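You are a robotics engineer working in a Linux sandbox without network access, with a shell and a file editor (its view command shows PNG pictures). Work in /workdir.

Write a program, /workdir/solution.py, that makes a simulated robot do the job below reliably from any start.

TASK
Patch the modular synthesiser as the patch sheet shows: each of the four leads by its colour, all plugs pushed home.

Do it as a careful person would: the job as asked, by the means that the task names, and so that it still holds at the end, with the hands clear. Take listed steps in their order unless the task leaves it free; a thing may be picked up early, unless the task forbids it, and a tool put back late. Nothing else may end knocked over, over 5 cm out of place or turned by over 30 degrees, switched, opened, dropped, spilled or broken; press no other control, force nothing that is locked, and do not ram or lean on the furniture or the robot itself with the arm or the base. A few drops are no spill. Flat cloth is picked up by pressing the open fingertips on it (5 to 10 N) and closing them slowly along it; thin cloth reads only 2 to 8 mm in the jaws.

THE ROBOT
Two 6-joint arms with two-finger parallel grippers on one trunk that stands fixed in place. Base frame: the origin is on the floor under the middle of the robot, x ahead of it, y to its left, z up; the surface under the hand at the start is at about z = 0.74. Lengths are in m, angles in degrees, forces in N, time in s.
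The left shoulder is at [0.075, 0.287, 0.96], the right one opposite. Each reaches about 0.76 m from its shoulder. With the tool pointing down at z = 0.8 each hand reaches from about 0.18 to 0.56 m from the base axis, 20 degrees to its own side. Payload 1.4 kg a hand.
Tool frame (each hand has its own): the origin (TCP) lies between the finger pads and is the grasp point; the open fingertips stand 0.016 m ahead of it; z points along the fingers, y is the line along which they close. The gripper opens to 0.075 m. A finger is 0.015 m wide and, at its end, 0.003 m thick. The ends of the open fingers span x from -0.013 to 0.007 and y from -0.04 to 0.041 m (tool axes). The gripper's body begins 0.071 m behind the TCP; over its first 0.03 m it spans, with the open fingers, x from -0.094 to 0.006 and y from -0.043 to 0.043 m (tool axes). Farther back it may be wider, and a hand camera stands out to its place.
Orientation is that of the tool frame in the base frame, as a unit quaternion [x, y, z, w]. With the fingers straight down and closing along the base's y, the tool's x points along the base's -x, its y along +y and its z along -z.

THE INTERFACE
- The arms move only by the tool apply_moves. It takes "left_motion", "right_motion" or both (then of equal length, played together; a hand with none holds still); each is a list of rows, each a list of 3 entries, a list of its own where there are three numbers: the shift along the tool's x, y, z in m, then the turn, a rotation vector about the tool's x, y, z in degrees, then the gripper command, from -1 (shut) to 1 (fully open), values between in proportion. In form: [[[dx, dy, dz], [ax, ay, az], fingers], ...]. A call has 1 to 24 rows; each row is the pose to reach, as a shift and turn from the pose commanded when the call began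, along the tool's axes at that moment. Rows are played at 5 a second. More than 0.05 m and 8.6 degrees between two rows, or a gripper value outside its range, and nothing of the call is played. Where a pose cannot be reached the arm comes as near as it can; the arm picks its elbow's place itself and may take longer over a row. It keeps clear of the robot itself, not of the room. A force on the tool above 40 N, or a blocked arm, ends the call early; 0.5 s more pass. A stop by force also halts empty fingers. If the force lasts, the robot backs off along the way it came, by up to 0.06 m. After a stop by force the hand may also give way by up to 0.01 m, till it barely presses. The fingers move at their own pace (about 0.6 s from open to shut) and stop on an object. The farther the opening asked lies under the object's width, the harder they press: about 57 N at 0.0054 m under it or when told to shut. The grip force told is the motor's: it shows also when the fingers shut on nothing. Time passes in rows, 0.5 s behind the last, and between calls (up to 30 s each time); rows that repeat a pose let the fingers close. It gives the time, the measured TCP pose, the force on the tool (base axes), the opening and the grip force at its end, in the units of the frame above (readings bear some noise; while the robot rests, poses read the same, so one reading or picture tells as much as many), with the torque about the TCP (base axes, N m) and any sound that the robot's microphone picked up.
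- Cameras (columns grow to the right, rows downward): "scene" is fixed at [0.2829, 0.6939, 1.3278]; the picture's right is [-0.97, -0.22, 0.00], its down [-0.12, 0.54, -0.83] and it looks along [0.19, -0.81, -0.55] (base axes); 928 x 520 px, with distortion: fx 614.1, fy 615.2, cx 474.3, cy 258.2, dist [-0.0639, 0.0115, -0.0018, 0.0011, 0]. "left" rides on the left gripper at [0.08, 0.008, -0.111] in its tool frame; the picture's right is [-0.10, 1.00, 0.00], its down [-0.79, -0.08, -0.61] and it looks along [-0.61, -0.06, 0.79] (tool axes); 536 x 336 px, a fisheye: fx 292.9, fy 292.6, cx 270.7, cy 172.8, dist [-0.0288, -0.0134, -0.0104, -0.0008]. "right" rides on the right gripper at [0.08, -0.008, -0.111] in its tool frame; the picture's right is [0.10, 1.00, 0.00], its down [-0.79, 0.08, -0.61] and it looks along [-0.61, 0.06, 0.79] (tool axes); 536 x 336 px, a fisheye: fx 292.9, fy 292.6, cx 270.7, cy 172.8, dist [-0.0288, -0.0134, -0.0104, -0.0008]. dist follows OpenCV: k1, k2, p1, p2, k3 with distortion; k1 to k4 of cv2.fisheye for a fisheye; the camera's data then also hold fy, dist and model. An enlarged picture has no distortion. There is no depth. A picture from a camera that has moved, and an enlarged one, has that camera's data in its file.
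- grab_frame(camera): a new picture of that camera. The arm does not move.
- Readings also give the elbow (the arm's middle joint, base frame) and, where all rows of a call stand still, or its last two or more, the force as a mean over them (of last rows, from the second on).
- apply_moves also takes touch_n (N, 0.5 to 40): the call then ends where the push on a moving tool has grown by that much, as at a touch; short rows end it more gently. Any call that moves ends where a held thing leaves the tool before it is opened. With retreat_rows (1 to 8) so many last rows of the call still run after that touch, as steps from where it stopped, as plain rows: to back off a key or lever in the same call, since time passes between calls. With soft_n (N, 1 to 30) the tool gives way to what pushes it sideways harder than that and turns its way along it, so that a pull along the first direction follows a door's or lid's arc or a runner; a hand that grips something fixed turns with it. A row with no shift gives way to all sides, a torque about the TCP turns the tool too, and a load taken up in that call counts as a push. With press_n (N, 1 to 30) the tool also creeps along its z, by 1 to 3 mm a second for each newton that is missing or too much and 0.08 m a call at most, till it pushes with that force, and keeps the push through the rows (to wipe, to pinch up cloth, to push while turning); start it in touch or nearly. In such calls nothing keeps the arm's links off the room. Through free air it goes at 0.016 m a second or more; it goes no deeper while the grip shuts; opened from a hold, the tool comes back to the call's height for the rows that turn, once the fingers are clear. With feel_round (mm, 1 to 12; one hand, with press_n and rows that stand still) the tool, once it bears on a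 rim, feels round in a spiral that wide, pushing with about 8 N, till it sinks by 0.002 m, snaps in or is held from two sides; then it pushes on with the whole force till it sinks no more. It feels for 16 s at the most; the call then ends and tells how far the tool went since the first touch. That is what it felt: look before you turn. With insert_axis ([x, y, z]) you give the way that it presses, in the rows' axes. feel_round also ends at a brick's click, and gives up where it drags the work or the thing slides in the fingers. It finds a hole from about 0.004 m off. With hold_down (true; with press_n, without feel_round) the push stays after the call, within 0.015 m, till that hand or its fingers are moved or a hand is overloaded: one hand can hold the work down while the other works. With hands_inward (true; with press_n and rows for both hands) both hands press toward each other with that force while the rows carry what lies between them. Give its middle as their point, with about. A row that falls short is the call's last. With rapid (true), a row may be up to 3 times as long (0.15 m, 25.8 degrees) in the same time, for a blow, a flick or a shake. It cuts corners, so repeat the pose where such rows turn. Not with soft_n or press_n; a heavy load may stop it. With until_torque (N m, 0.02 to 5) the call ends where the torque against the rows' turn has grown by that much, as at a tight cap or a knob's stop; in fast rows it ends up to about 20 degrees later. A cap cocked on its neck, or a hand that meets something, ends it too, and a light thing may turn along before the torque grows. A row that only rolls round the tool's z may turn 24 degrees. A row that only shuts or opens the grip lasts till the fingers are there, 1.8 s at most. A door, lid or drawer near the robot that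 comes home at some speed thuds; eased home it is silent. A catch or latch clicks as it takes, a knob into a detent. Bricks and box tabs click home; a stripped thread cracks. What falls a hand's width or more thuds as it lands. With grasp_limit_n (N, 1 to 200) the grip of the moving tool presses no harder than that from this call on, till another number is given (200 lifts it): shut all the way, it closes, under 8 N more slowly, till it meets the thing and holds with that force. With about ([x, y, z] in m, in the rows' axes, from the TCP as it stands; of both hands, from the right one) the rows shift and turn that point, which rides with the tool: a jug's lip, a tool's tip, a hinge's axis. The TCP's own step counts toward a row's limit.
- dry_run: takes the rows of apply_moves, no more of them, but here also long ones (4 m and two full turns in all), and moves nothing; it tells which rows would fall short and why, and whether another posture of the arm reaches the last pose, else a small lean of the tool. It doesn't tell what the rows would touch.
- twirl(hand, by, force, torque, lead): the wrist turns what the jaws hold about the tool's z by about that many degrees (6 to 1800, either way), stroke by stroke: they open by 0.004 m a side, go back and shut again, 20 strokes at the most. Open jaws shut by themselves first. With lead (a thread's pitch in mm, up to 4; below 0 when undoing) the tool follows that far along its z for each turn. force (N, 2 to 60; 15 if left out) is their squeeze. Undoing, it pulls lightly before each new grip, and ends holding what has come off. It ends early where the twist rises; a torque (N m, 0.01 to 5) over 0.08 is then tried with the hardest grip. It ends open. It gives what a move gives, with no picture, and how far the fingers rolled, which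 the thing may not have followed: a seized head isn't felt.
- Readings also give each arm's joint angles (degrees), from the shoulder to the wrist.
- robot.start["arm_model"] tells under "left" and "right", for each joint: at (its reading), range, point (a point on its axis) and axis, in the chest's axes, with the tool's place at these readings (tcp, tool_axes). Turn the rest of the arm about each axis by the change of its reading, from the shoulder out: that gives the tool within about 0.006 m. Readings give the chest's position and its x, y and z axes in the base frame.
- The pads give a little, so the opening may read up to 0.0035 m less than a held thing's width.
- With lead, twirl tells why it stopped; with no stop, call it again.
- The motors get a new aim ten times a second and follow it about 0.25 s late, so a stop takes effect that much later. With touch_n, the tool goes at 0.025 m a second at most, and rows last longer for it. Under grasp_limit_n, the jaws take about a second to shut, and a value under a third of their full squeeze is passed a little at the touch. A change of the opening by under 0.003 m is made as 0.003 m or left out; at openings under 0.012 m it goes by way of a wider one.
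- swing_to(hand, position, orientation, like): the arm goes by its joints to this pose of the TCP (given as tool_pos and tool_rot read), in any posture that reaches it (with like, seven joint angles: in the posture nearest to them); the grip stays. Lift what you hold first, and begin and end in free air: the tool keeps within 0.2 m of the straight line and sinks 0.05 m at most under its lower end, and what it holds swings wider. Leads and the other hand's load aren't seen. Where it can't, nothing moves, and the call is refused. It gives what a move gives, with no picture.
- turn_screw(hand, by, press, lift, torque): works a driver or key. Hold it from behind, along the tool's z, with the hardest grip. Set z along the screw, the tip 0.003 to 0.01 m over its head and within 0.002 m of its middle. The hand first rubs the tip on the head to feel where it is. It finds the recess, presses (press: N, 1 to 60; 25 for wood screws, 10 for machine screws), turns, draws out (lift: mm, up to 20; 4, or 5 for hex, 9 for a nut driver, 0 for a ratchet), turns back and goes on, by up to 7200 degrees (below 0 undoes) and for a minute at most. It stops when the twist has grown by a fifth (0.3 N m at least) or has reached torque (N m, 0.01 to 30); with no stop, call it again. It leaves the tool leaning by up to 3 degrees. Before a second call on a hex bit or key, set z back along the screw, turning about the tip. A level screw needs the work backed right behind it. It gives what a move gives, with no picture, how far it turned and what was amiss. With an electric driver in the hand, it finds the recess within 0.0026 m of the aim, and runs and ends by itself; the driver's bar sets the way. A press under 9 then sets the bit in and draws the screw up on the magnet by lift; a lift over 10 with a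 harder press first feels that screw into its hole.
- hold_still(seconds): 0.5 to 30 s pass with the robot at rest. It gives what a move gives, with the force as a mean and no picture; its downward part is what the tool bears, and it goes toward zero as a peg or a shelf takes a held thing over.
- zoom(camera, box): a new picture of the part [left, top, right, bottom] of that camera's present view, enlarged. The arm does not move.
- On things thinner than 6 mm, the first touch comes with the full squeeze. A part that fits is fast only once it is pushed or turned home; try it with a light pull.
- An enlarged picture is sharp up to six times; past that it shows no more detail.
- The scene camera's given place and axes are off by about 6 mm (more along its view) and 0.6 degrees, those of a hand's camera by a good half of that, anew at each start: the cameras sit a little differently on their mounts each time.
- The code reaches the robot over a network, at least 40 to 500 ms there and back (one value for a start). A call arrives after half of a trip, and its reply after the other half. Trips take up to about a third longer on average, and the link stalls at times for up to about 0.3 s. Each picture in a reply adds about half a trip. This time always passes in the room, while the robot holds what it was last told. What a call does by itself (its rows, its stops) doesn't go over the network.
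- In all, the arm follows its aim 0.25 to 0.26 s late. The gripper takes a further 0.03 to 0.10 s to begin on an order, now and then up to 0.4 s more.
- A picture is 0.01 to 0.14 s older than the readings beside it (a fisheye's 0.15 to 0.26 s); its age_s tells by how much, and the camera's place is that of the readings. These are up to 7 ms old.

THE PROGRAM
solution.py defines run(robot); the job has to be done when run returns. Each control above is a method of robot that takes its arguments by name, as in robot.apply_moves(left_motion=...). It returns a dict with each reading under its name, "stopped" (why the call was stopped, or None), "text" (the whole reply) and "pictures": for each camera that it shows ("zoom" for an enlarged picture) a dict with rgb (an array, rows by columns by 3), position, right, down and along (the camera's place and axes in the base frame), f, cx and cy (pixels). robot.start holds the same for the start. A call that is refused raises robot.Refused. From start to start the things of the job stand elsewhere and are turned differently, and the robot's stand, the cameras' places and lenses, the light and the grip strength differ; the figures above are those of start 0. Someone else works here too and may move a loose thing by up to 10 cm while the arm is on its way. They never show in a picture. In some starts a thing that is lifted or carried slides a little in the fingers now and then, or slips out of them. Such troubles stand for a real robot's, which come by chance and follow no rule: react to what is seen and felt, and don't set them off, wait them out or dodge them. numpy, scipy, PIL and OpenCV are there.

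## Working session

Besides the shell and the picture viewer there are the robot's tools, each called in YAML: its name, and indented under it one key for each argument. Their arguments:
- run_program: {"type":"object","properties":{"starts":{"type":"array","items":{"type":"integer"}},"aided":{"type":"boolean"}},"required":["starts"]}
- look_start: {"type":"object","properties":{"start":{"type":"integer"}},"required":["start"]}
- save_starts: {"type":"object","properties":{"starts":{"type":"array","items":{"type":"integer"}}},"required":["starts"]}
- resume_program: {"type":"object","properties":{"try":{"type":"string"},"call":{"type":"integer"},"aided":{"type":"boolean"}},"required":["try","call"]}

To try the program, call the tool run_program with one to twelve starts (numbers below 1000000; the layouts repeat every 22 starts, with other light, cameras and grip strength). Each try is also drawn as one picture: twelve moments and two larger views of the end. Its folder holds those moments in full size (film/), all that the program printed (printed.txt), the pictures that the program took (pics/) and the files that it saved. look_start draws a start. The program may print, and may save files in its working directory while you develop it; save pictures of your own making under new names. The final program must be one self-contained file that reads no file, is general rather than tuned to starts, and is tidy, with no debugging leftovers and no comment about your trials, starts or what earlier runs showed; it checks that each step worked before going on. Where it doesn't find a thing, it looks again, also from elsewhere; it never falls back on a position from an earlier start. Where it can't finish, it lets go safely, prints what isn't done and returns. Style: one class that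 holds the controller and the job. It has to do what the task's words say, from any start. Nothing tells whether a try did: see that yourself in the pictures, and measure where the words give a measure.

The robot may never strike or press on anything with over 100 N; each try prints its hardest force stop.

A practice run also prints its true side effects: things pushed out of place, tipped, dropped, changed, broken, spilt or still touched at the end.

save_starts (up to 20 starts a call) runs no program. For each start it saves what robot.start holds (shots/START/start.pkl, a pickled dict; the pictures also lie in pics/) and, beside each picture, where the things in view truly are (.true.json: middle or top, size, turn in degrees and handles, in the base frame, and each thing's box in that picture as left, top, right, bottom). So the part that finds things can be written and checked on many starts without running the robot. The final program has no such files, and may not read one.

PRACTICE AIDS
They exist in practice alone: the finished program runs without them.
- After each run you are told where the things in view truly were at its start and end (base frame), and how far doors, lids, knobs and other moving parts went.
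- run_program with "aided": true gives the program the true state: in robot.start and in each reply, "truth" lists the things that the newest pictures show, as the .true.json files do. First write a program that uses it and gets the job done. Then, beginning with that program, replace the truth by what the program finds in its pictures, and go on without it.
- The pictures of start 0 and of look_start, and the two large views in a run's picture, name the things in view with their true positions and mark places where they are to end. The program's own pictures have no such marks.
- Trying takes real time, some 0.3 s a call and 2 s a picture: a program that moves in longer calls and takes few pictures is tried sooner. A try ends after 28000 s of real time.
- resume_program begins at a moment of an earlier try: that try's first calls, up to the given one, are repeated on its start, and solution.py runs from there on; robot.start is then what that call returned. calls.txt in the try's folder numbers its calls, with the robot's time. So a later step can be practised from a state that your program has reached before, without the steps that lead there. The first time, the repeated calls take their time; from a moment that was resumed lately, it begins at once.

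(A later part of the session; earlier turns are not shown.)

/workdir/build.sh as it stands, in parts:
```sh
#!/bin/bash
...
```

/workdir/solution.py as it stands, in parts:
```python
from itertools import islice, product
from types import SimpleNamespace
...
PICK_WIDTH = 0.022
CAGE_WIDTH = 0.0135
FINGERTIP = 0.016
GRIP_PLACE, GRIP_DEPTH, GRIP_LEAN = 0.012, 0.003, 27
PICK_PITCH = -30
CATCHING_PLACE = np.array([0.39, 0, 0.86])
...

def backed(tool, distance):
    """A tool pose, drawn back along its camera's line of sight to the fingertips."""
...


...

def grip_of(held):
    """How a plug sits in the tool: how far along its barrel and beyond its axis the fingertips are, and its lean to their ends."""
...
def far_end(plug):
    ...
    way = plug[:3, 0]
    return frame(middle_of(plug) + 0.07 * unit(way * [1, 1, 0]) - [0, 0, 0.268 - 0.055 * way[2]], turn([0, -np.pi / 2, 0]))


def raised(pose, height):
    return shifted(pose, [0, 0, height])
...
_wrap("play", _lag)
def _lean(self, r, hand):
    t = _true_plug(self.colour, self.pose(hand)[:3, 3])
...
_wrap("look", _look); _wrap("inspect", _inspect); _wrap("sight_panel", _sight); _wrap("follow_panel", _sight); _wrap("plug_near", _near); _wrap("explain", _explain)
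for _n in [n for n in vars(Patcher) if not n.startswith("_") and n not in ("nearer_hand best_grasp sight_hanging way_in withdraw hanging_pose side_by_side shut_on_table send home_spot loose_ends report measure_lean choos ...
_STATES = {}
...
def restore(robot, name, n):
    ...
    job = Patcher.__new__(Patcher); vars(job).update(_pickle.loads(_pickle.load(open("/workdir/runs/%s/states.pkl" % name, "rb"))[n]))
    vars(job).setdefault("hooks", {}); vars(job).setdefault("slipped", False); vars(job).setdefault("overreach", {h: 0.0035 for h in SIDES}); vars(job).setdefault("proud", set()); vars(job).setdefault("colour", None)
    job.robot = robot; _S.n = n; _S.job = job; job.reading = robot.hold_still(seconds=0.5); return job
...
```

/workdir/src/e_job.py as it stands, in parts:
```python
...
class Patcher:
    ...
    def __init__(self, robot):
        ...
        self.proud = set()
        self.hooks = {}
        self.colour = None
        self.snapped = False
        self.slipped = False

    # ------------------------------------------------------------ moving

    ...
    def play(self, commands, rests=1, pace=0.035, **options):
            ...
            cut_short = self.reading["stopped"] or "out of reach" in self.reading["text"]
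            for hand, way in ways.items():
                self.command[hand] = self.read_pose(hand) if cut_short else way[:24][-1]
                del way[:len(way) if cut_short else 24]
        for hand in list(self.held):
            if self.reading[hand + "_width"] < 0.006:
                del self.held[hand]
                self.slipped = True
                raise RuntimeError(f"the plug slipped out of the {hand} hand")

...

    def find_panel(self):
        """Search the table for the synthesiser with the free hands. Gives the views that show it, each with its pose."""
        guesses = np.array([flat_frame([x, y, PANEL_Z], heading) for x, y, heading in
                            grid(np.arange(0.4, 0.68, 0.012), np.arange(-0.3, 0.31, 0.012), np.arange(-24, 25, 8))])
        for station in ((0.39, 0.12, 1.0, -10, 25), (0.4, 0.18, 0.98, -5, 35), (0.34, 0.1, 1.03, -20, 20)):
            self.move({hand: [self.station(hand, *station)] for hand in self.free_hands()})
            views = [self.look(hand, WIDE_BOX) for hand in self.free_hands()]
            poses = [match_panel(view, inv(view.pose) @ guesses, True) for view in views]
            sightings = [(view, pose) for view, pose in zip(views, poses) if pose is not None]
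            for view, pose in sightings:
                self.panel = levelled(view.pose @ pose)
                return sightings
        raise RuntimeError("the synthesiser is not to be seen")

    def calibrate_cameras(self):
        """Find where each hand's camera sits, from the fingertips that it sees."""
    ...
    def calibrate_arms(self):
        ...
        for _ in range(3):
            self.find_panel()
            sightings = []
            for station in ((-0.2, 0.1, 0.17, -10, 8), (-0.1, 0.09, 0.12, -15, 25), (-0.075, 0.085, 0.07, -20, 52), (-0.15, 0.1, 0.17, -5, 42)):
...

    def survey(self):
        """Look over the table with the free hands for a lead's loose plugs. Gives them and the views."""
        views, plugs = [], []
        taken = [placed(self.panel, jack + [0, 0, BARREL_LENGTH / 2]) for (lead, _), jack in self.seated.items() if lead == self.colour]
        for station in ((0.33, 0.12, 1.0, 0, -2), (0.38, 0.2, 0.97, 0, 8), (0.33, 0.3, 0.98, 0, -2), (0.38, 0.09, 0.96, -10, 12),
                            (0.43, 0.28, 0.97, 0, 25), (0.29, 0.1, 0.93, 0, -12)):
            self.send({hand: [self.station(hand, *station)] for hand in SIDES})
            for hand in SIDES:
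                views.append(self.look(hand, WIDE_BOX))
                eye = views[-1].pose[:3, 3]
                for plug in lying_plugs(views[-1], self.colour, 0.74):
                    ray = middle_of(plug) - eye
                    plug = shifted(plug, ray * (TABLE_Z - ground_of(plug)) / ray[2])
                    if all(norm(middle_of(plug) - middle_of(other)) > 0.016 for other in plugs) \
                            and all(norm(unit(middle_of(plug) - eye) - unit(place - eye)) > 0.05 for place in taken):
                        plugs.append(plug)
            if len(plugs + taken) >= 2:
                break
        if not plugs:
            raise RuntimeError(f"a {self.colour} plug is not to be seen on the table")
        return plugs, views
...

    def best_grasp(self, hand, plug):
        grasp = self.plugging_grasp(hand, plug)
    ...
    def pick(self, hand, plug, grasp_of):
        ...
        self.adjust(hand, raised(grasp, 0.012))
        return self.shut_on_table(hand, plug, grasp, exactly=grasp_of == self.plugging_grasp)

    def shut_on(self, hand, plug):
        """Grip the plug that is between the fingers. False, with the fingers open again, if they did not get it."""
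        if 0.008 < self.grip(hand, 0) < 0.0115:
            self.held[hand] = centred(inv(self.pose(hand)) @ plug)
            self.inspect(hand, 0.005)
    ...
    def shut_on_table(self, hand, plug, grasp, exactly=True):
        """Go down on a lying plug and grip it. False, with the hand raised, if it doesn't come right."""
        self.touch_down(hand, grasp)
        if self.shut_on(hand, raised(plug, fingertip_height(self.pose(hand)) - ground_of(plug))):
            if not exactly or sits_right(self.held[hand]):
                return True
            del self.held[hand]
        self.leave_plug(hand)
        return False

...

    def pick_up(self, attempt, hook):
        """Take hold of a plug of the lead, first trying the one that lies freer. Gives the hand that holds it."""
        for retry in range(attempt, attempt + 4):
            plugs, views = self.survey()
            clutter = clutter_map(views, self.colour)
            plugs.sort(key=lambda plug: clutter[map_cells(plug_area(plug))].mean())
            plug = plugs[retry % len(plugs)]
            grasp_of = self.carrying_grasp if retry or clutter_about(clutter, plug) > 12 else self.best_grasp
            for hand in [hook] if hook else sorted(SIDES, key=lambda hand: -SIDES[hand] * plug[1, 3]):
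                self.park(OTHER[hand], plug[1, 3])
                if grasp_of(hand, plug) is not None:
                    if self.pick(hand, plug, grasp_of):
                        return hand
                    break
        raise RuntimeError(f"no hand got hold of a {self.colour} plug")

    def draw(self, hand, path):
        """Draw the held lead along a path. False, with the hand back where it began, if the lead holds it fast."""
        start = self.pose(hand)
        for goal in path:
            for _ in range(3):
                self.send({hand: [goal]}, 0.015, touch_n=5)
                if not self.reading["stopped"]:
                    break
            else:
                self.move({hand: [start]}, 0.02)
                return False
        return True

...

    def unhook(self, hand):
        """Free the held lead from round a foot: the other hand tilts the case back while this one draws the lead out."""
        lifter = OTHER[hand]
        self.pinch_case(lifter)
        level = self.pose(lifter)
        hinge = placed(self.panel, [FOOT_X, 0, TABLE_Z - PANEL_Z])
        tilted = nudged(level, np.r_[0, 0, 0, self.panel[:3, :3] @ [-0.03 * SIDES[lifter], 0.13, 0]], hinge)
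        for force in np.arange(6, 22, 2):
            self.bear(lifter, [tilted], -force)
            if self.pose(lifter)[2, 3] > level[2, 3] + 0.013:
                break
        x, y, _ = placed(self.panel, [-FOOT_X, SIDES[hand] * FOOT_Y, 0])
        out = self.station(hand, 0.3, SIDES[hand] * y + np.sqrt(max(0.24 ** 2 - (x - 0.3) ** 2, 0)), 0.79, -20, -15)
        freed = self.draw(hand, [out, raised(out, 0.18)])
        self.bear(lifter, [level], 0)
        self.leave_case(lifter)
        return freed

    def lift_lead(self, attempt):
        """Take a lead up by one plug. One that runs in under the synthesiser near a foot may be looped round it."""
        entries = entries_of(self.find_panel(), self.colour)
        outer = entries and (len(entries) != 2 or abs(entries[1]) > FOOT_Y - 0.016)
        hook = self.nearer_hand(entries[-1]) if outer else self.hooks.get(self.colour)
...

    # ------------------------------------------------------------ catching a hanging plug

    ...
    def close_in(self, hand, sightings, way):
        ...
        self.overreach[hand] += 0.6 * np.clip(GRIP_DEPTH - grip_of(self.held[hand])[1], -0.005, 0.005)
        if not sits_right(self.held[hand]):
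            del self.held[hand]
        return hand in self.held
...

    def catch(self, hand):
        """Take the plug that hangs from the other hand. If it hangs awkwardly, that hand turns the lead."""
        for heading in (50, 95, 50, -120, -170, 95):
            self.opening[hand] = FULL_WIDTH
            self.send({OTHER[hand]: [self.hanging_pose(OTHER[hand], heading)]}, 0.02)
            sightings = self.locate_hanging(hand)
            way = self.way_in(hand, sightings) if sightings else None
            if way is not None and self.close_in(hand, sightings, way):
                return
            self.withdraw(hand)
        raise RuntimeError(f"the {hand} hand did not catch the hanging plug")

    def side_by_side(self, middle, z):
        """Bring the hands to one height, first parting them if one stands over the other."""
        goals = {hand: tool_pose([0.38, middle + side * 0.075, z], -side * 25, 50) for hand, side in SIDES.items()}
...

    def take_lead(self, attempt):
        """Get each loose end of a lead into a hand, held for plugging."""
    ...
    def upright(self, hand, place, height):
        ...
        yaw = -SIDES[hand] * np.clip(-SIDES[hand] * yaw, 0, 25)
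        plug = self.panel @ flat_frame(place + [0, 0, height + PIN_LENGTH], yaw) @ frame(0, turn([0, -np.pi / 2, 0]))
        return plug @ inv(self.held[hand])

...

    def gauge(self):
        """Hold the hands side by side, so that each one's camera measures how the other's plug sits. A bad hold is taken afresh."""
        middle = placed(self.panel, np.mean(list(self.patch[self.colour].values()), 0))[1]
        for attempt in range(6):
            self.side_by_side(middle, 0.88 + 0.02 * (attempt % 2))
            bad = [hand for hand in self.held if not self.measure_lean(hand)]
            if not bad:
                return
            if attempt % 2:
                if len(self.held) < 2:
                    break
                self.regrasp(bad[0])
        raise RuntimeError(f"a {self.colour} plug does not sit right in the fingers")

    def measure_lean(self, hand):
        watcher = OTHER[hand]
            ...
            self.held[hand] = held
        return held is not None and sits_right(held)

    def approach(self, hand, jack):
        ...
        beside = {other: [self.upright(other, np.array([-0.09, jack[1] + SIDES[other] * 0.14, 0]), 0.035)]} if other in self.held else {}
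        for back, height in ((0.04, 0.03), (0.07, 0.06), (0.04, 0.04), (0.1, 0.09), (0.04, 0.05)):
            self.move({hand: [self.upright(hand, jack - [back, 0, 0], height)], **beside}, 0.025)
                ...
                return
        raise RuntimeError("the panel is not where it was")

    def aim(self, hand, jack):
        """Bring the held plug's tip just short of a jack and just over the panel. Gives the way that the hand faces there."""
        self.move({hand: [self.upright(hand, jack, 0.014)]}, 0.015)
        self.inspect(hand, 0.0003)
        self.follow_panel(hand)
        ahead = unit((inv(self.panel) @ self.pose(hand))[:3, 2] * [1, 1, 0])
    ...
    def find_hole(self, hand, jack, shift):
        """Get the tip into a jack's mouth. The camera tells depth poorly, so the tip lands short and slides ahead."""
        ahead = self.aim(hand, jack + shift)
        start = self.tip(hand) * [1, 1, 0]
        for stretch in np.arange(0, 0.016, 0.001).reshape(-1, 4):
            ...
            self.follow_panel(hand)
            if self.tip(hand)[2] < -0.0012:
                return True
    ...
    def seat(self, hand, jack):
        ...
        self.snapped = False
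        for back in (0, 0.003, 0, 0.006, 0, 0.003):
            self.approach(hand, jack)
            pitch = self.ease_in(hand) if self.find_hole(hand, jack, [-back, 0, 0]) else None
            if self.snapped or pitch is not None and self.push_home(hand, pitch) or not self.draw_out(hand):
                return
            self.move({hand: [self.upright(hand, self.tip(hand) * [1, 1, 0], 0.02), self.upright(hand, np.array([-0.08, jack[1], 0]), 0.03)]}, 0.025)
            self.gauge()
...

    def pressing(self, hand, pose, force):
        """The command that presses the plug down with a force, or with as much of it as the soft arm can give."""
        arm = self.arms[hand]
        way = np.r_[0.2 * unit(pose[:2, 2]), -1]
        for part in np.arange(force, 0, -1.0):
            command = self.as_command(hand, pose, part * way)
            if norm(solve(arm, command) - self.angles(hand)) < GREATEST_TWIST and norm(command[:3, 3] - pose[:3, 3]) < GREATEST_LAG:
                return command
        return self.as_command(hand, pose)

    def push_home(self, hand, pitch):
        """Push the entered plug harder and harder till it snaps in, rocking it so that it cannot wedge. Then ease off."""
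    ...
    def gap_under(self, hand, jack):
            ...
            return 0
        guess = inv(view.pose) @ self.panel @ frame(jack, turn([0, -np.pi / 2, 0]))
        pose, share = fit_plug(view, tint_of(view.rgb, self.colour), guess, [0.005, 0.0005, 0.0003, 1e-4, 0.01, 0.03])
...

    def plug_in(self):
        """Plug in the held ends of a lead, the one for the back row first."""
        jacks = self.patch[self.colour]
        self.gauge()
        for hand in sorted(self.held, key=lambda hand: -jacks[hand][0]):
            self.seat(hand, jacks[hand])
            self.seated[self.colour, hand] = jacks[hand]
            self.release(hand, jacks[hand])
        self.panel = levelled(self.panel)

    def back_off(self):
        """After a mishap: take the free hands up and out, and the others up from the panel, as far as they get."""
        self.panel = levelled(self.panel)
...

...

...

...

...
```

resume_program:
  try: "032_start129"
  call: 111
  aided: true

```text
start 129: the program ran to its end; ended at 142 s after 20 calls; force stops 0; side effects: ms red lead a is still touched; ms red lead b is still touched; picture: runs/034_start129/film.png
truly, at the start (base frame, m): red synthesiser lead middle [0.428, -0.061, 0.743]; red patch plug middle [0.335, -0.074, 0.745], turned -69.0 degrees; red patch plug middle [0.351, -0.115, 0.746], turned -69.0 degrees; yellow synthesiser lead middle [0.337, -0.23, 0.743]; yellow patch plug middle [0.249, -0.262, 0.745], turned -56.0 degrees; yellow patch plug middle [0.273, -0.299, 0.745], turned -57.0 degrees; green synthesiser lead middle [0.339, 0.062, 0.743]; green patch plug middle [0.279, 0.135, 0.745], turned -126.0 degrees; green patch plug middle [0.253, 0.099, 0.745], turned -126.0 degrees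; blue synthesiser lead middle [0.338, -0.133, 0.743]; blue patch plug middle [0.245, -0.135, 0.745], turned -75.0 degrees; blue patch plug middle [0.256, -0.178, 0.745], turned -75.0 degrees; amplifier knob middle [0.539, -0.243, 0.805], turned to -0.0 degrees (shut -135.0, open 135.0); envelope knob middle [0.542, -0.183, 0.805], turned to -0.0 degrees (shut -135.0, open 135.0); wave knob middle [0.545, -0.123, 0.805], turned to -0.0 degrees (shut -135.0, open 135.0); modular synthesiser middle [0.523, -0.122, 0.77], turned -93.0 degrees
truly, at the end (base frame, m): red synthesiser lead middle [0.489, -0.07, 0.963]; red patch plug middle [0.428, -0.124, 0.855], turned 34.0 degrees; red patch plug middle [0.565, -0.015, 0.961], turned -54.0 degrees; yellow synthesiser lead middle [0.337, -0.23, 0.743]; yellow patch plug middle [0.249, -0.262, 0.745], turned -56.0 degrees; yellow patch plug middle [0.273, -0.299, 0.745], turned -57.0 degrees; green synthesiser lead middle [0.339, 0.062, 0.743]; green patch plug middle [0.279, 0.135, 0.745], turned -126.0 degrees; green patch plug middle [0.253, 0.099, 0.745], turned -126.0 degrees; blue synthesiser lead middle [0.338, -0.133, 0.743]; blue patch plug middle [0.245, -0.135, 0.745], turned -75.0 degrees; blue patch plug middle [0.256, -0.178, 0.745], turned -76.0 degrees; modular synthesiser middle [0.525, -0.122, 0.77], turned -94.0 degrees; wave knob middle [0.547, -0.123, 0.805], turned to 0.0 degrees (shut -135.0, open 135.0); envelope knob middle [0.543, -0.183, 0.805], turned to 0.0 degrees (shut -135.0, open 135.0); filter knob middle [0.551, -0.063, 0.805], turned to 0.0 degrees (shut -135.0, open 135.0)
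truly, parts that move: amplifier knob turns from -135 (shut) to 135 (open) degrees: -0 at the start, -0 to -0 on the way, -0 at the end; envelope knob turns from -135 (shut) to 135 (open) degrees: -0 at the start, -0 to -0 on the way, 0 at the end; wave knob turns from -135 (shut) to 135 (open) degrees: -0 at the start, -0 to -0 on the way, 0 at the end; filter knob turns from -135 (shut) to 135 (open) degrees: 0 at the start, 0 to 0 on the way, 0 at the end; oscillator knob turns from -135 (shut) to 135 (open) degrees: 0 at the start, 0 to 0 on the way, 0 at the end
032_start129
True
grip [-0.8, -0.3, 1.5] [-11.7 134.6  -8.2] [('red s', [488, -50, 890], None), ('red p', [427, -123, 854], 1), ('red p', [518, 14, 808], 1), ('yello', [337, -230, 743], None), ('green', [339, 62, 743], None), ('blue ', [338, -133, 743], None), ('modul', [523, -122, 770], 0)] 
8 [-1.0, 0.1, -5.2] [-10.2 134.7  -6. ] [('red s', [488, -50, 890], None), ('red p', [428, -123, 854], 1), ('red p', [518, 14, 808], 1), ('yello', [337, -230, 743], None), ('green', [339, 62, 743], None), ('blue ', [338, -133, 743], None), ('modul', [523, -122, 770], 0)] 
11 [-0.1, 0.9, -9.5] [ -9.6 134.6  -4.3] [('red s', [488, -50, 890], None), ('red p', [428, -124, 854], 1), ('red p', [518, 14, 808], 1), ('yello', [337, -230, 743], None), ('green', [339, 62, 743], None), ('blue ', [338, -133, 743], None), ('modul', [523, -122, 770], 0)] 
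14 [-1.3, 0.9, -10.7] [ -8.7 134.2  -3.2] [('red s', [488, -50, 890], None), ('red p', [428, -124, 854], 1), ('red p', [518, 14, 808], 1), ('yello', [337, -230, 743], None), ('green', [339, 62, 743], None), ('blue ', [338, -133, 743], None), ('modul', [523, -122, 770], 0)] 
17 [-0.8, 0.3, 0.4] [ 42.6 103.8 146.8] [('red s', [489, -70, 963], None), ('red p', [428, -124, 855], 1), ('red p', [565, -15, 962], 25), ('yello', [337, -230, 743], None), ('green', [339, 62, 743], None), ('blue ', [338, -133, 743], None), ('modul', [525, -122, 770], 0)] 
end [-0.6, -0.8, -0.8] [ 45.3 103.9 142.2] [('red s', [489, -70, 963], None), ('red p', [428, -124, 855], 1), ('red p', [565, -15, 961], 25), ('yello', [337, -230, 743], None), ('green', [339, 62, 743], None), ('blue ', [338, -133, 743], None), ('modul', [525, -122, 770], 0)] 
calls 131 real 42
```

```bash
cd /workdir && python tc.py 034 111 22 | cut -c1-200; python rv.py 034 4 300 111-131
```

```text
112 > approach left [-12 135 0]
113 5 l [472.6 20.8 858.4] [-27.5 62.7 -0.1] F[-2.5 1.4 0.5] w49.9 g0 r [424.5 -127.7 852.1] [18 68.4 4.1] F[-0.1 -0.6 0.5] w9.0 g60
114 S pitch -0.2 tip [-51.3 137 29.4] T[518 14 808] tilt 0
115 6 [-27 62.6 -0.4] F[-0.1 0.8 0.3] w22.0 g0 tip [-20.8 139.5 -8.2] (([518. 14. 808]) 0)
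116 sight False <[529.3 -117 795.8] h-2> pitch -0.2 tip [-21 139.2 -9.3] T[518 14 808] tilt 0
117 3 [-26.9 62.4 -0.9] F[-0.7 0.5 -0.3] w22.0 g0 tip [-11.6 135 -14.2] (([518. 14. 808]) 0)
117 > shut_on left <[521.7 18.3 795.5] h18>
118 4 l [512.4 17.2 815.4] [-27.1 62.5 -0.9] F[-0.8 -0.3 1.5] w9.0 g60
119 inspect True grip [6.1 0 -3] axis 26.8 0.1
119 < shut_on True
121 5 [-26.8 62.7 -1.2] F[-1 0.1 -5.2] w9.0 g60 tip [-10.2 134.7 -6] (([518. 14. 808]) 1)
123 3 [-26.9 63 -1] F[-0.1 0.9 -9.5] w9.0 g60 tip [-9.6 134.6 -4.3] (([518. 14. 808]) 1)
125 3 [-26.9 63.2 -0.8] F[-1.3 0.9 -10.7] w9.0 g60 tip [-8.7 134.2 -3.2] (([518. 14. 808]) 1)
127 3 l [557.9 -9.7 963] [20 86.7 -48.1] F[-0.8 0.3 0.4] w9.0 g59 ['heard: pop']
129 2 l [558.6 -8.3 963.3] [18.9 86.7 -46.9] F[-0.6 -0.8 -0.8] w9.0 g60
130 inspect True grip [11.5 0 -2.8] axis 26.8 0.4

[114, 116, 119, 120, 122, 124, 126, 128, 130, 131]
```

View /workdir/view/m.png

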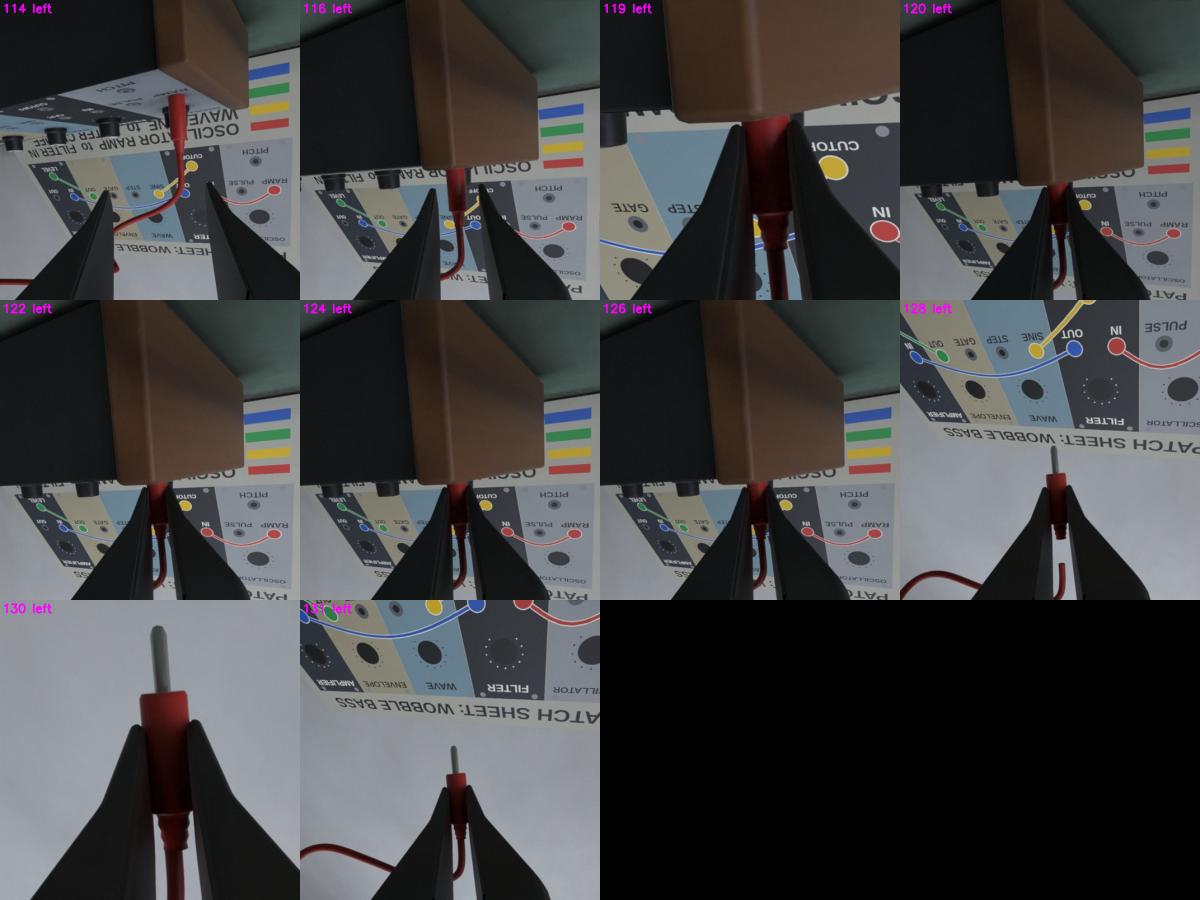

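```bash
cd /workdir && python t45.py 032 | tr '|' '\n' | cut -c1-70 | paste - - | cut -c1-150
```

```text
032_start128 r103(40,27) a11 d2.4>4.0 l27>26 	 l104(-110,27) a12 d3.7>4.5 l27>27 
 l244(-80,21) a12 d4.0>3.6 l21>20 	 r245(70,27) a10 d4.5>5.8 l27>28 
 r346(table) a11 d0.9>1.6 l28>28 	 l347(-40,21) a11 d1.8>-1.7 l21>19 
 r588(40,27) a11 d3.1>4.5 l27>25 	 l589(-100,21) a11 d2.3>3.5 l21>20
032_start129 l87(-20,27) a9 d0.7>1.3 l27>26 	 r88(100,21) a12 d3.7>5.0 l21>18 
 r191(table) a11 d0.6>1.3 l29>28 	 l192(-110,21) a12 d3.3>3.1 l21>18 
 r305(table) a12 d0.3>1.7 l32>26 	 l306(-40,21) a13 d4.5>3.3 l21>16 
 l420(table) a13 d2.7>-0.0 l29>28 	 r421(40,21) a12 d3.3>4.5 l21>18
032_start133 r103(40,27) a14 d2.5>5.5 l26>24 	 l104(-100,27) a12 d1.7>3.3 l27>27 
 l228(-70,21) a13 d4.5>4.2 l21>18 	 r229(80,27) a11 d4.1>5.3 l27>30 
 r335(table) a10 d0.7>1.4 l29>28 	 l336(-40,21) a12 d2.2>2.8 l21>19 
 l426(table) a11 d0.7>1.3 l28>29 	 r427(40,21) a13 d4.0>6.0 l21>15 BAD 
 r456(50,27) a11 d5.3>6.5 l27>25	032_start136 r213(70,27) a9 d2.4>4.1 l27>27 
 l214(-40,27) a10 d2.6>3.5 l27>25 	 l400(-50,21) a11 d2.9>0.9 l21>21 
 r401(70,27) a9 d2.5>3.1 l27>30 	 l543(-40,27) a13 d4.2>4.4 l27>26 
 r544(100,27) a12 d4.3>6.8 l27>26 	 l636(table) a12 d0.8>1.4 l29>29 
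 r637(40,27) a10 d4.3>5.9 l27>28	032_start139 l63(table) a10 d0.9>1.3 l28>30 
 r64(40,21) a12 d5.4>6.7 l21>20 	 l423(-110,27) a10 d4.6>6.0 l27>27 
 r424(70,27) a12 d3.3>4.4 l27>28 	 l624(-60,21) a11 d2.0>3.3 l21>17 
 r625(70,27) a12 d2.9>3.3 l28>30 	 r759(40,21) a12 d3.3>4.4 l21>23 
 l760(-70,27) a10 d1.7>3.2 l27>27	032_start145 r304(40,21) a12 d5.3>7.0 l21>22 
 l305(-90,21) a13 d3.3>3.4 l21>19 	 l442(-70,21) a12 d3.8>4.7 l21>19 
 r443(70,27) a12 d5.4>5.5 l27>30 	 l599(-50,21) a7 d1.3>2.5 l22>21 
 r600(80,27) a13 d2.4>4.6 l27>26 	 r805(60,21) a11 d2.5>4.8 l21>18 
 l806(-80,27) a10 d5.0>4.8 l27>33	
```

```bash
cd /workdir && cat > t48.py <<'EOF'
import pickle,glob,numpy as np,re
np.set_printoptions(suppress=True,precision=1,linewidth=200)
for d in sorted(glob.glob('/workdir/runs/03[12]*')+glob.glob('/workdir/runs/024*')):
    F=[]
    for l in open(d+'/trace.txt'):
        if ' mv ' not in l: continue
        for m in re.finditer(r' ([lr]) \[(.*?)\] \[(.*?)\] F\[(.*?)\] w([\d.]+)',l):
            p=np.array(m.group(2).split(),float); f=np.array(m.group(4).split(),float)
            if p[2]>850 and p[0]<440 and 'touch' not in l and 'reach' not in l: F.append((np.linalg.norm(f),f[2],int(l.split()[0]),float(m.group(5))))
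    F=np.array(F); print(d[-12:],len(F),np.percentile(F[:,0],[50,90,99]),[(round(a,1),int(c)) for a,b,c,w in F[np.argsort(-F[:,0])[:3]]],'z',np.percentile(F[:,1],[0,1,99,100]))
EOF
python t48.py
```

```text
024_start101 122 [ 1.2  2.5 10.1] [(np.float64(12.3), 190), (np.float64(11.3), 189), (np.float64(5.2), 483)] z [-11.   -9.1   1.8   2.3]
024_start102 119 [1.3 2.4 5.7] [(np.float64(8.0), 45), (np.float64(6.1), 49), (np.float64(3.6), 448)] z [-7.5 -2.2  1.5  1.7]
024_start106 30 [ 1.4  4.8 11.9] [(np.float64(12.0), 45), (np.float64(11.5), 46), (np.float64(5.9), 49)] z [-11.1 -10.2   3.    3.7]
024_start107 51 [1.3 2.3 4.8] [(np.float64(6.0), 44), (np.float64(3.6), 7), (np.float64(3.1), 228)] z [-6.  -3.9  1.4  1.5]
024_start108 119 [1.3 2.4 3.6] [(np.float64(3.9), 48), (np.float64(3.7), 57), (np.float64(3.5), 7)] z [-2.2 -2.   1.2  1.3]
024_start111 32 [ 1.2  8.3 10.8] [(np.float64(10.8), 45), (np.float64(10.8), 44), (np.float64(9.5), 102)] z [-10.7 -10.4   2.    2.1]
024_start112 135 [1.3 3.1 4.3] [(np.float64(4.7), 271), (np.float64(4.3), 91), (np.float64(4.2), 356)] z [-2.8 -2.6  1.2  2.8]
024_start114 86 [1.2 2.3 3.7] [(np.float64(3.9), 254), (np.float64(3.6), 55), (np.float64(3.4), 507)] z [-2.  -2.   1.4  1.4]
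024_start117 28 [ 1.8  3.9 16.5] [(np.float64(21.0), 84), (np.float64(4.2), 76), (np.float64(3.9), 1)] z [-2.1 -2.1 12.4 16.4]
024_start118 88 [1.2 2.9 4.7] [(np.float64(5.2), 7), (np.float64(4.6), 189), (np.float64(4.2), 214)] z [-2.6 -2.3  1.4  1.5]
031_start129 691 [1.2 2.3 4.5] [(np.float64(9.2), 1401), (np.float64(8.7), 1401), (np.float64(5.2), 725)] z [-6.3 -2.5  1.8  5.8]
031_start133 212 [1.4 2.7 8.7] [(np.float64(17.1), 43), (np.float64(11.0), 44), (np.float64(9.2), 42)] z [-13.   -7.    1.7   2.2]
031_start134 167 [1.1 2.2 4.2] [(np.float64(5.9), 45), (np.float64(4.3), 43), (np.float64(4.2), 268)] z [-4.4 -2.7  1.6  2.1]
031_start145 591 [1.2 2.3 4.1] [(np.float64(13.0), 176), (np.float64(8.9), 175), (np.float64(5.2), 378)] z [-12.7  -2.7   1.4   3.7]
032_start128 363 [1.2 2.4 3.9] [(np.float64(4.5), 794), (np.float64(4.3), 97), (np.float64(4.2), 468)] z [-2.6 -2.   1.6  2.3]
032_start129 130 [1.4 2.5 4.3] [(np.float64(5.1), 79), (np.float64(4.5), 142), (np.float64(3.8), 10)] z [-2.6 -2.1  1.8  2.1]
032_start133 150 [1.1 2.6 3.9] [(np.float64(4.4), 4), (np.float64(4.0), 184), (np.float64(3.7), 136)] z [-2.3 -2.1  2.4  2.7]
032_start136 203 [1.1 2.3 3.6] [(np.float64(4.7), 290), (np.float64(4.6), 157), (np.float64(3.6), 478)] z [-3.7 -1.9  1.1  1.6]
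032_start139 228 [1.1 2.3 3.4] [(np.float64(6.0), 603), (np.float64(5.0), 154), (np.float64(3.4), 202)] z [-2.4 -2.1  1.9  3.7]
032_start145 274 [1.1 2.1 3.7] [(np.float64(5.3), 151), (np.float64(4.2), 176), (np.float64(3.7), 784)] z [-3.5 -2.   1.9  3. ]
```

```bash
cd /workdir && cp -r src src_v32 && cat > /tmp/p.py <<'EOF'
from ed import *
for name in "home_spot free_spots resting_pose set_down regrip retake regrasp".split(): method(name, "")
sub("from itertools import islice, product", "from itertools import product")
sub("CAGE_WIDTH = 0.0135\n", "")
sub("        self.hooks = {}\n", "        self.hook = None\n")
sub("        self.slipped = False\n\n    # ----", "\n    # ----")
sub("                self.slipped = True\n", "")
sub("""            for hand, way in ways.items():
                self.command[hand] = self.read_pose(hand) if cut_short else way[:24][-1]
                del way[:len(way) if cut_short else 24]
""", """            for hand, way in ways.items():
                self.command[hand] = self.read_pose(hand) if cut_short else way[:24][-1]
                del way[:len(way) if cut_short else 24]
            if self.reading["stopped"]:
                self.command = {hand: self.read_pose(hand) for hand in SIDES}
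""")
method("find_panel", '''
    def find_panel(self):
        """Search the table for the synthesiser, moving the free hands. Gives the views that show it, each with its pose."""
        guesses = np.array([flat_frame([x, y, PANEL_Z], heading) for x, y, heading in
                            grid(np.arange(0.4, 0.68, 0.012), np.arange(-0.3, 0.31, 0.012), np.arange(-24, 25, 8))])
        for station in ((0.39, 0.12, 1.0, -10, 25), (0.4, 0.18, 0.98, -5, 35), (0.34, 0.1, 1.03, -20, 20)):
            self.send({hand: [self.station(hand, *station)] for hand in self.free_hands()})
            views = [self.look(hand, WIDE_BOX) for hand in SIDES]
            poses = [match_panel(view, inv(view.pose) @ guesses, True) for view in views]
            sightings = [(view, pose) for view, pose in zip(views, poses) if pose is not None]
            for view, pose in sightings:
                self.panel = levelled(view.pose @ pose)
                return sightings
        raise RuntimeError("the synthesiser is not to be seen")
''')
method("survey", '''
    def survey(self):
        """Look over the table for a lead's plugs. Gives them and the views."""
        views, plugs = [], []
        for station in ((0.33, 0.12, 1.0, 0, -2), (0.38, 0.2, 0.97, 0, 8), (0.33, 0.3, 0.98, 0, -2), (0.38, 0.09, 0.96, -10, 12),
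                        (0.43, 0.28, 0.97, 0, 25), (0.29, 0.1, 0.93, 0, -12)):
            self.send({hand: [self.station(hand, *station)] for hand in SIDES})
            for hand in SIDES:
                views.append(self.look(hand, WIDE_BOX))
                for plug in lying_plugs(views[-1], self.colour, 0.74):
                    ray = middle_of(plug) - views[-1].pose[:3, 3]
                    plug = shifted(plug, ray * (TABLE_Z - ground_of(plug)) / ray[2])
                    if all(norm(middle_of(plug) - middle_of(other)) > 0.016 for other in plugs):
                        plugs.append(plug)
            if len(plugs) >= 2:
                break
        if not plugs:
            raise RuntimeError(f"no {self.colour} plug is to be seen on the table")
        return plugs, views
''')
sub("        return self.shut_on_table(hand, plug, grasp, exactly=grasp_of == self.plugging_grasp)\n",
"""        self.touch_down(hand, grasp)
        if self.shut_on(hand, raised(plug, fingertip_height(self.pose(hand)) - ground_of(plug))):
            self.move({hand: [raised(self.pose(hand), 0.015)]})
            return True
        self.move({hand: [raised(self.pose(hand), 0.05)]})
        return False
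""")
method("shut_on_table", ""); method("leave_plug", "")
sub("def pick_up(self, attempt, hook):", "def pick_up(self, attempt):")
sub('''"""Take hold of a plug of the lead, first trying the one that lies freer. Gives the hand that holds it."""''',
    '''"""Take hold of a plug of the lead, first trying the one that lies freer.

        A lead that runs in under the synthesiser near a foot may be looped round it, and falls to the hand on that side.
        """
        entries = entries_of(self.find_panel(), self.colour)
        if entries and (len(entries) != 2 or abs(entries[1]) > FOOT_Y - 0.016):
            self.hook = self.hook or side_of(entries[-1])''')
sub("for hand in [hook] if hook else sorted", "for hand in [self.hook] if self.hook else sorted")
sub("""                    if self.pick(hand, plug, grasp_of):
                        return hand
""", """                    if self.pick(hand, plug, grasp_of):
                        return
""")
method("draw", '''
    def draw(self, hand, path):
        """Draw the held lead along a path, step by step. False, with the pull eased off, if something holds it fast."""
        steps = [self.pose(hand)]
        steps += in_rows({hand: steps[0]}, {hand: path}, 0.028)[hand]
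        for count, step in enumerate(steps[1:]):
            self.send({hand: [step]}, 0.015)
            if norm(self.reading[hand + "_force"]) > SNAG_FORCE:
                self.send({hand: [steps[max(count - 1, 0)]]})
                return False
        return True
''')
method("unhook", '''
    def unhook(self, hand):
        """Free the held lead from round a foot: the other hand tilts the case back while this one draws the lead out."""
        lifter, side = OTHER[hand], SIDES[hand]
        x, y, _ = placed(self.panel, [-FOOT_X, side * FOOT_Y, 0])
        if side * (y - self.pose(hand)[1, 3]) > 0.05:
            self.draw(hand, [self.station(hand, x - 0.13, side * y - 0.03, 0.79, -10, 0)])
        self.pinch_case(lifter)
        level = self.pose(lifter)
        hinge = placed(self.panel, [FOOT_X, 0, TABLE_Z - PANEL_Z])
        tilted = nudged(level, np.r_[0, 0, 0, self.panel[:3, :3] @ [0.03 * side, 0.13, 0]], hinge)
        for force in np.arange(6, 27, 2):
            self.bear(lifter, [tilted], -force)
            if self.pose(lifter)[2, 3] > level[2, 3] + 0.013:
                break
        out = self.station(hand, 0.3, side * y + np.sqrt(max(0.24 ** 2 - (x - 0.3) ** 2, 0)), 0.79, -20, -15)
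        try:
            self.draw(hand, [out, raised(out, 0.18)])
        finally:
            self.bear(lifter, [level], 0)
            self.leave_case(lifter)
''')
s=open('src/e_job.py').read()
a=s.index("    def lift_lead("); b=s.index("    # ------------------------------------------------------------ catching a hanging plug")
s=s[:a]+'''    def hoist(self, hand):
        """Raise the lead by the plug in this hand. If it is caught, free it, or lay it down for the hand on that side."""
        for _ in range(2):
            if self.hook == hand:
                self.unhook(hand)
            here = self.pose(hand)
            self.park(OTHER[hand], here[1, 3], 0)
            if self.draw(hand, [self.station(hand, 0.38, SIDES[hand] * here[1, 3], 1.03, 0, 20)]):
                self.hook = None
                return
            self.hook = side_of(placed(inv(self.panel), here[:3, 3])[1])
            if self.hook != hand:
                break
        self.lay_down()
        raise RuntimeError("the lead is caught under the synthesiser")

'''+s[b:]
open('src/e_job.py','w').write(s)
sub("def raised(pose, height):", '''def side_of(y):
    return "left" if y > 0 else "right"


def raised(pose, height):''')
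sub("FINGERTIP = 0.016\n", "FINGERTIP = 0.016\nSNAG_FORCE = 6.5\n")
method("way_in", '''
    def way_in(self, hand, sightings, least_gap):
        """The heading and lean with which the hand gets to the hanging plug and keeps this gap to its cable; None if there is none."""
        plug = triangulated(sightings)[0]
        cable = cable_over([view for view, _ in sightings], self.colour, plug)
        ways = grid(SIDES[hand] * np.arange(-110, -9, 10), [GRIP_LEAN, GRIP_LEAN - 4, GRIP_LEAN + 10])
        gaps = np.array([clearance(catching_pose(plug, *way), cable) for way in ways])
        costs = np.abs(ways - [-45 * SIDES[hand], GRIP_LEAN]) @ [0.0001, 0.0015] - np.minimum(gaps, 0.012)
        for index in np.argsort(costs):
            path = [backed(catching_pose(plug, *ways[index]), distance) for distance in (0.07, 0.035, 0)]
            if gaps[index] > least_gap and all(self.reaches(hand, pose) for pose in path) and self.allows({hand: path}):
                _p("way", ways[index], "gap", gaps[index], len(cable), cable[:, 2].max(initial=0) - plug[2, 3])
                return ways[index]
        return None
''')
method("catch", '''
    def catch(self, hand):
        """Take the plug that hangs from the other hand. If it hangs awkwardly, that hand turns the lead."""
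        for heading, least_gap in ((50, 0.003), (95, 0), (50, -0.015), (95, -0.03), (-120, -0.015), (-170, -0.03)):
            self.opening[hand] = FULL_WIDTH
            self.send({OTHER[hand]: [self.hanging_pose(OTHER[hand], heading)]}, 0.02)
            sightings = self.locate_hanging(hand)
            way = self.way_in(hand, sightings, least_gap) if sightings else None
            if way is not None and self.close_in(hand, sightings, way):
                return
            self.withdraw(hand)
        self.lay_down()
        raise RuntimeError(f"the {hand} hand did not catch the hanging plug")
''')
method("take_lead", '''
    def take_end(self, hand):
        """Hang the lead from the other hand and catch this hand's end. An end that is already in is pulled out again for that."""
        holder = OTHER[hand]
        if (self.colour, holder) in self.seated:
            self.unplug(holder)
        if hand in self.held:
            self.side_by_side(0, 0.96)
            self.send({holder: [self.hanging_pose(holder, 50)], hand: [self.station(hand, 0.39, 0.09, 0.92, -50, 55)]}, 0.025)
            del self.held[hand]
            self.withdraw(hand)
        else:
            self.hoist(holder)
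        self.catch(hand)

    def take_lead(self, attempt):
        """Get each loose end of a lead into a hand, held for plugging."""
        loose = self.loose_ends(self.colour)
        if len(loose) == 2 and not self.held:
            self.pick_up(attempt)
        for hand in sorted(loose, key=lambda hand: hand in self.held):
            if hand not in self.held or not sits_right(self.held[hand], len(loose) == 1):
                self.take_end(hand)
''')
method("sits_right", '''
def sits_right(held, at_a_pinch=False):
    """Whether a plug at this pose in the tool's frame can be plugged in."""
    along, depth, lean = grip_of(held)
    least_depth, least_lean = (-0.0022, 14) if at_a_pinch else (-0.0005, 17)
    return abs(along - GRIP_PLACE) < 0.0055 and least_depth < depth < 0.0082 and least_lean < lean < 47
''')
sub("""        if not sits_right(self.held[hand]):
            del self.held[hand]""", """        if not sits_right(self.held[hand], True):
            del self.held[hand]""")
sub("""        plug = self.panel @ flat_frame(place + [0, 0, height + PIN_LENGTH], yaw) @ frame(0, turn([0, -np.pi / 2, 0]))
        return plug @ inv(self.held[hand])""", """        plug = self.panel @ flat_frame(place + [0, 0, height + PIN_LENGTH], yaw) @ standing()
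        return plug @ inv(self.held.get(hand, ideal_hold()))""")
sub("def backed(tool, distance):", '''def standing(place=(0, 0, 0)):
    """The pose of a plug whose pin points straight down."""
    return frame(place, turn([0, -np.pi / 2, 0]))


def ideal_hold():
    """A plug's pose in the tool's frame when it is held just right for plugging."""
    return inv(catching_pose(standing(), 0, GRIP_LEAN)) @ standing()


def backed(tool, distance):''')
sub("return frame(middle_of(plug) + 0.07 * unit(way * [1, 1, 0]) - [0, 0, 0.268 - 0.055 * way[2]], turn([0, -np.pi / 2, 0]))",
    "return standing(middle_of(plug) + 0.07 * unit(way * [1, 1, 0]) - [0, 0, 0.268 - 0.055 * way[2]])")
sub("self.panel @ frame(jack, turn([0, -np.pi / 2, 0]))", "self.panel @ standing(jack)")
method("gauge", '''
    def gauge(self):
        """Hold the hands side by side, so that each one's camera measures how the other's plug sits. A bad hold is taken afresh."""
        middle = placed(self.panel, np.mean(list(self.patch[self.colour].values()), 0))[1]
        for attempt in range(8):
            self.side_by_side(middle, 0.88 + 0.02 * (attempt % 2))
            bad = [hand for hand in self.held if not self.measure_lean(hand, len(self.held) == 1 or attempt > 3)]
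            if not bad:
                return
            if attempt % 2:
                self.take_end(bad[0])
        raise RuntimeError(f"a {self.colour} plug does not sit right in the fingers")
''')
sub("def measure_lean(self, hand):", "def measure_lean(self, hand, at_a_pinch):")
sub("return held is not None and sits_right(held)", "return held is not None and sits_right(held, at_a_pinch)")
sub("def _lean(self, r, hand):", "def _lean(self, r, hand, *a):")
sub("""((0.04, 0.03), (0.07, 0.06), (0.04, 0.04), (0.1, 0.09), (0.04, 0.05)):""", """((0.04, 0.03), (0.07, 0.06), (0.04, 0.04), (0.1, 0.09)):""")
sub("""        raise RuntimeError("the panel is not where it was")""", """        self.find_panel()
        raise RuntimeError("the panel is not where it was")""")
sub('''"""Bring the held plug's tip just short of a jack and just over the panel. Gives the way that the hand faces there."""
        self.move({hand: [self.upright(hand, jack, 0.014)]}, 0.015)
        self.inspect(hand, 0.0003)
''', '''"""Bring the held plug's tip just short of a jack and just over the panel. Gives the way that the hand faces there."""
''')
sub('''        ahead = self.aim(hand, jack + shift)
''', '''        self.move({hand: [self.upright(hand, jack + shift, 0.014)]}, 0.015)
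        self.inspect(hand, 0.0003)
        if not sits_right(self.held[hand], True):
            return False
        ahead = self.aim(hand, jack + shift)
''')
sub("if self.tip(hand)[2] < -0.0012:", "if self.tip(hand)[2] < -0.0023:")
method("pressing", '''
    def pressing(self, hand, pose, force):
        """The command that presses the plug down with a force, or with as much of it as the soft arm can give."""
        arm = self.arms[hand]
        way = np.r_[0.2 * unit(pose[:2, 2]), -1] * np.sign(force)
        for part in np.arange(abs(force), 0, -1.0):
            command = self.as_command(hand, pose, part * way)
            if norm(solve(arm, command) - self.angles(hand)) < GREATEST_TWIST and norm(command[:3, 3] - pose[:3, 3]) < GREATEST_LAG:
                return command
        return self.as_command(hand, pose)
''')
sub("""        del self.held[hand]
        self.grip(hand, 0.018)""", """        self.held.pop(hand, None)
        self.grip(hand, 0.018)""")
method("release", '''
    def take_standing(self, hand, jack, gap):
        """Grip a plug that stands in its jack, so far off the panel."""
        self.approach(hand, jack)
        self.opening[hand] = PICK_WIDTH
        grasp = self.upright(hand, jack, gap - PIN_LENGTH)
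        self.move({hand: [grasp @ frame([0, 0, -0.04]), grasp @ frame([0, 0, -0.012])]}, 0.015)
        self.adjust(hand, grasp)
        if not grips_plug(self.grip(hand, 0)):
            self.let_go(hand)
            raise RuntimeError("a plug in the panel cannot be gripped")
        self.held[hand], self.snapped = ideal_hold(), False

    def release(self, hand, jack):
        """Let go of a plug that stands in its jack and look whether it is home. If it isn't, take it again and push."""
        self.proud.add((self.colour, hand))
        for pushes_left in (2, 1, 0):
            self.let_go(hand)
            gap = self.gap_under(hand, jack)
            if gap < 0.0025:
                self.proud.remove((self.colour, hand))
                break
            if pushes_left:
                self.take_standing(hand, jack, gap)
                self.push_home(hand, 0)
        self.move({hand: [shifted(self.pose(hand), [-0.04, SIDES[hand] * 0.04, 0.01])]})

    def unplug(self, hand):
        """Pull this hand's end of the lead out of its jack, harder and harder. It comes away held for plugging."""
        self.take_standing(hand, self.seated[self.colour, hand], 0)
        pose = raised(self.pose(hand), 0.003)
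        for force in range(10, 31, 2):
            self.play({hand: [self.pressing(hand, pose, -force)]}, pace=0.02)
            rise = self.pose(hand)[2, 3] - pose[2, 3]
            if rise > 0.015 and norm(self.reading[hand + "_force"]) < SNAG_FORCE:
                del self.seated[self.colour, hand]
                self.play({hand: [self.read_pose(hand)]})
                self.inspect(hand, 0.003)
                return
            if rise > 0.03:
                break
        self.send({hand: [raised(pose, -0.003)]}, 0.01)
        self.let_go(hand)
        raise RuntimeError("a plug does not come out of its jack")
''')
sub("        if 0.008 < self.grip(hand, 0) < 0.0115:\n", "        if grips_plug(self.grip(hand, 0)):\n")
sub("def grip_of(held):", '''def grips_plug(width):
    return 0.008 < width < 0.0115


def grip_of(held):''')
method("plug_in", '''
    def plug_in(self):
        """Plug in the held ends of a lead, the one for the back row or nearer the middle first."""
        jacks = self.patch[self.colour]
        self.gauge()
        for hand in sorted(self.held, key=lambda hand: (-jacks[hand][0], abs(jacks[hand][1]))):
            try:
                self.seat(hand, jacks[hand])
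            finally:
                if self.snapped:
                    self.seated[self.colour, hand] = jacks[hand]
            self.release(hand, jacks[hand])
        self.panel = levelled(self.panel)
''')
sub("""            if self.snapped or pitch is not None and self.push_home(hand, pitch) or not self.draw_out(hand):
                return
""", """            self.snapped = self.snapped or pitch is not None and self.push_home(hand, pitch) or not self.draw_out(hand)
            if self.snapped:
                return
""")
sub("""        self.snapped = False
        for back in (0, 0.003, 0, 0.006, 0, 0.003):
            self.approach(hand, jack)
""", """        for back in (0, 0.003, 0, 0.006, 0, 0.003):
            self.snapped = False
            self.approach(hand, jack)
""")
method("lay_down", '''
    def lay_down(self):
        """Put what the hands hold back on the table, drawing out a lead that hangs, and raise them."""
        places = {hand: self.pose(hand)[:3, 3] for hand in self.held}
        self.held.clear()
        goals = {}
        for hand, (x, y, z) in places.items():
            aside = 0.4 * max(z - 0.85, 0) * (len(places) == 1)
            goals[hand] = self.station(hand, np.clip(x, 0.29, self.panel[0, 3] - 0.18), SIDES[hand] * y + aside, TABLE_Z + 0.03, -20, 0)
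        for height in (0.1, 0):
            self.send({hand: [raised(goal, np.clip(places[hand][2] - goal[2, 3], 0, height))] for hand, goal in goals.items()}, 0.02)
        for hand in goals:
            self.grip(hand, PICK_WIDTH)
        self.send({hand: [raised(goal, 0.12)] for hand, goal in goals.items()}, 0.02)
''')
method("patch_lead", '''
    def patch_lead(self, colour):
        """Plug in both ends of a lead. After a mishap, go on with what is still held."""
        self.colour, self.hook = colour, None
        for attempt in range(8):
            if not self.loose_ends(colour):
                break
            try:
                self.take_lead(attempt)
                self.plug_in()
            except (RuntimeError, self.robot.Refused) as trouble:
                print(f"Trouble with the {colour} lead: {trouble}.")
                self.back_off()
        self.lay_down()
''')
sub('vars(job).setdefault("hooks", {})', 'vars(job).setdefault("hook", None)')
sub("nearer_hand best_grasp", "best_grasp")
EOF
PYTHONPATH=. python /tmp/p.py && ./build.sh && python -m pyflakes solution.py 2>/dev/null | head; grep -n "def pick(" -A28 src/e_job.py
```

```text
1785 solution.py
316:    def pick(self, hand, plug, grasp_of):
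317-        """Go down on a lying plug and grip it. False, with the hand raised, if it isn't there or doesn't come right."""
318-        self.opening[hand] = 0.06
319-        grasp = grasp_of(hand, plug)
320-        if grasp is None:
321-            return False
322-        self.move({hand: [shifted(grasp, [0, SIDES[hand] * 0.02, 0.11]), raised(grasp, 0.04)]})
323-        plug = self.plug_near(hand, plug, PANEL_BOX)
324-        grasp = None if plug is None else grasp_of(hand, plug)
325-        if grasp is not None:
326-            self.opening[hand] = 0.034
327-            self.adjust(hand, raised(grasp, 0.016))
328-            plug = self.plug_near(hand, plug, PLUG_BOX, plug)
329-            grasp = grasp_of(hand, plug)
330-        if grasp is None:
331-            self.move({hand: [raised(self.pose(hand), 0.04)]})
332-            return False
333-        self.opening[hand] = PICK_WIDTH + 0.025 * abs(plug[:3, 0] @ grasp[:3, 1])
334-        self.adjust(hand, raised(grasp, 0.012))
335-        self.touch_down(hand, grasp)
336-        if self.shut_on(hand, raised(plug, fingertip_height(self.pose(hand)) - ground_of(plug))):
337-            self.move({hand: [raised(self.pose(hand), 0.015)]})
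338-            return True
339-        self.move({hand: [raised(self.pose(hand), 0.05)]})
340-        return False
341-
342-    def shut_on(self, hand, plug):
343-        """Grip the plug that is between the fingers. False, with the fingers open again, if they did not get it."""
344-        if grips_plug(self.grip(hand, 0)):
```

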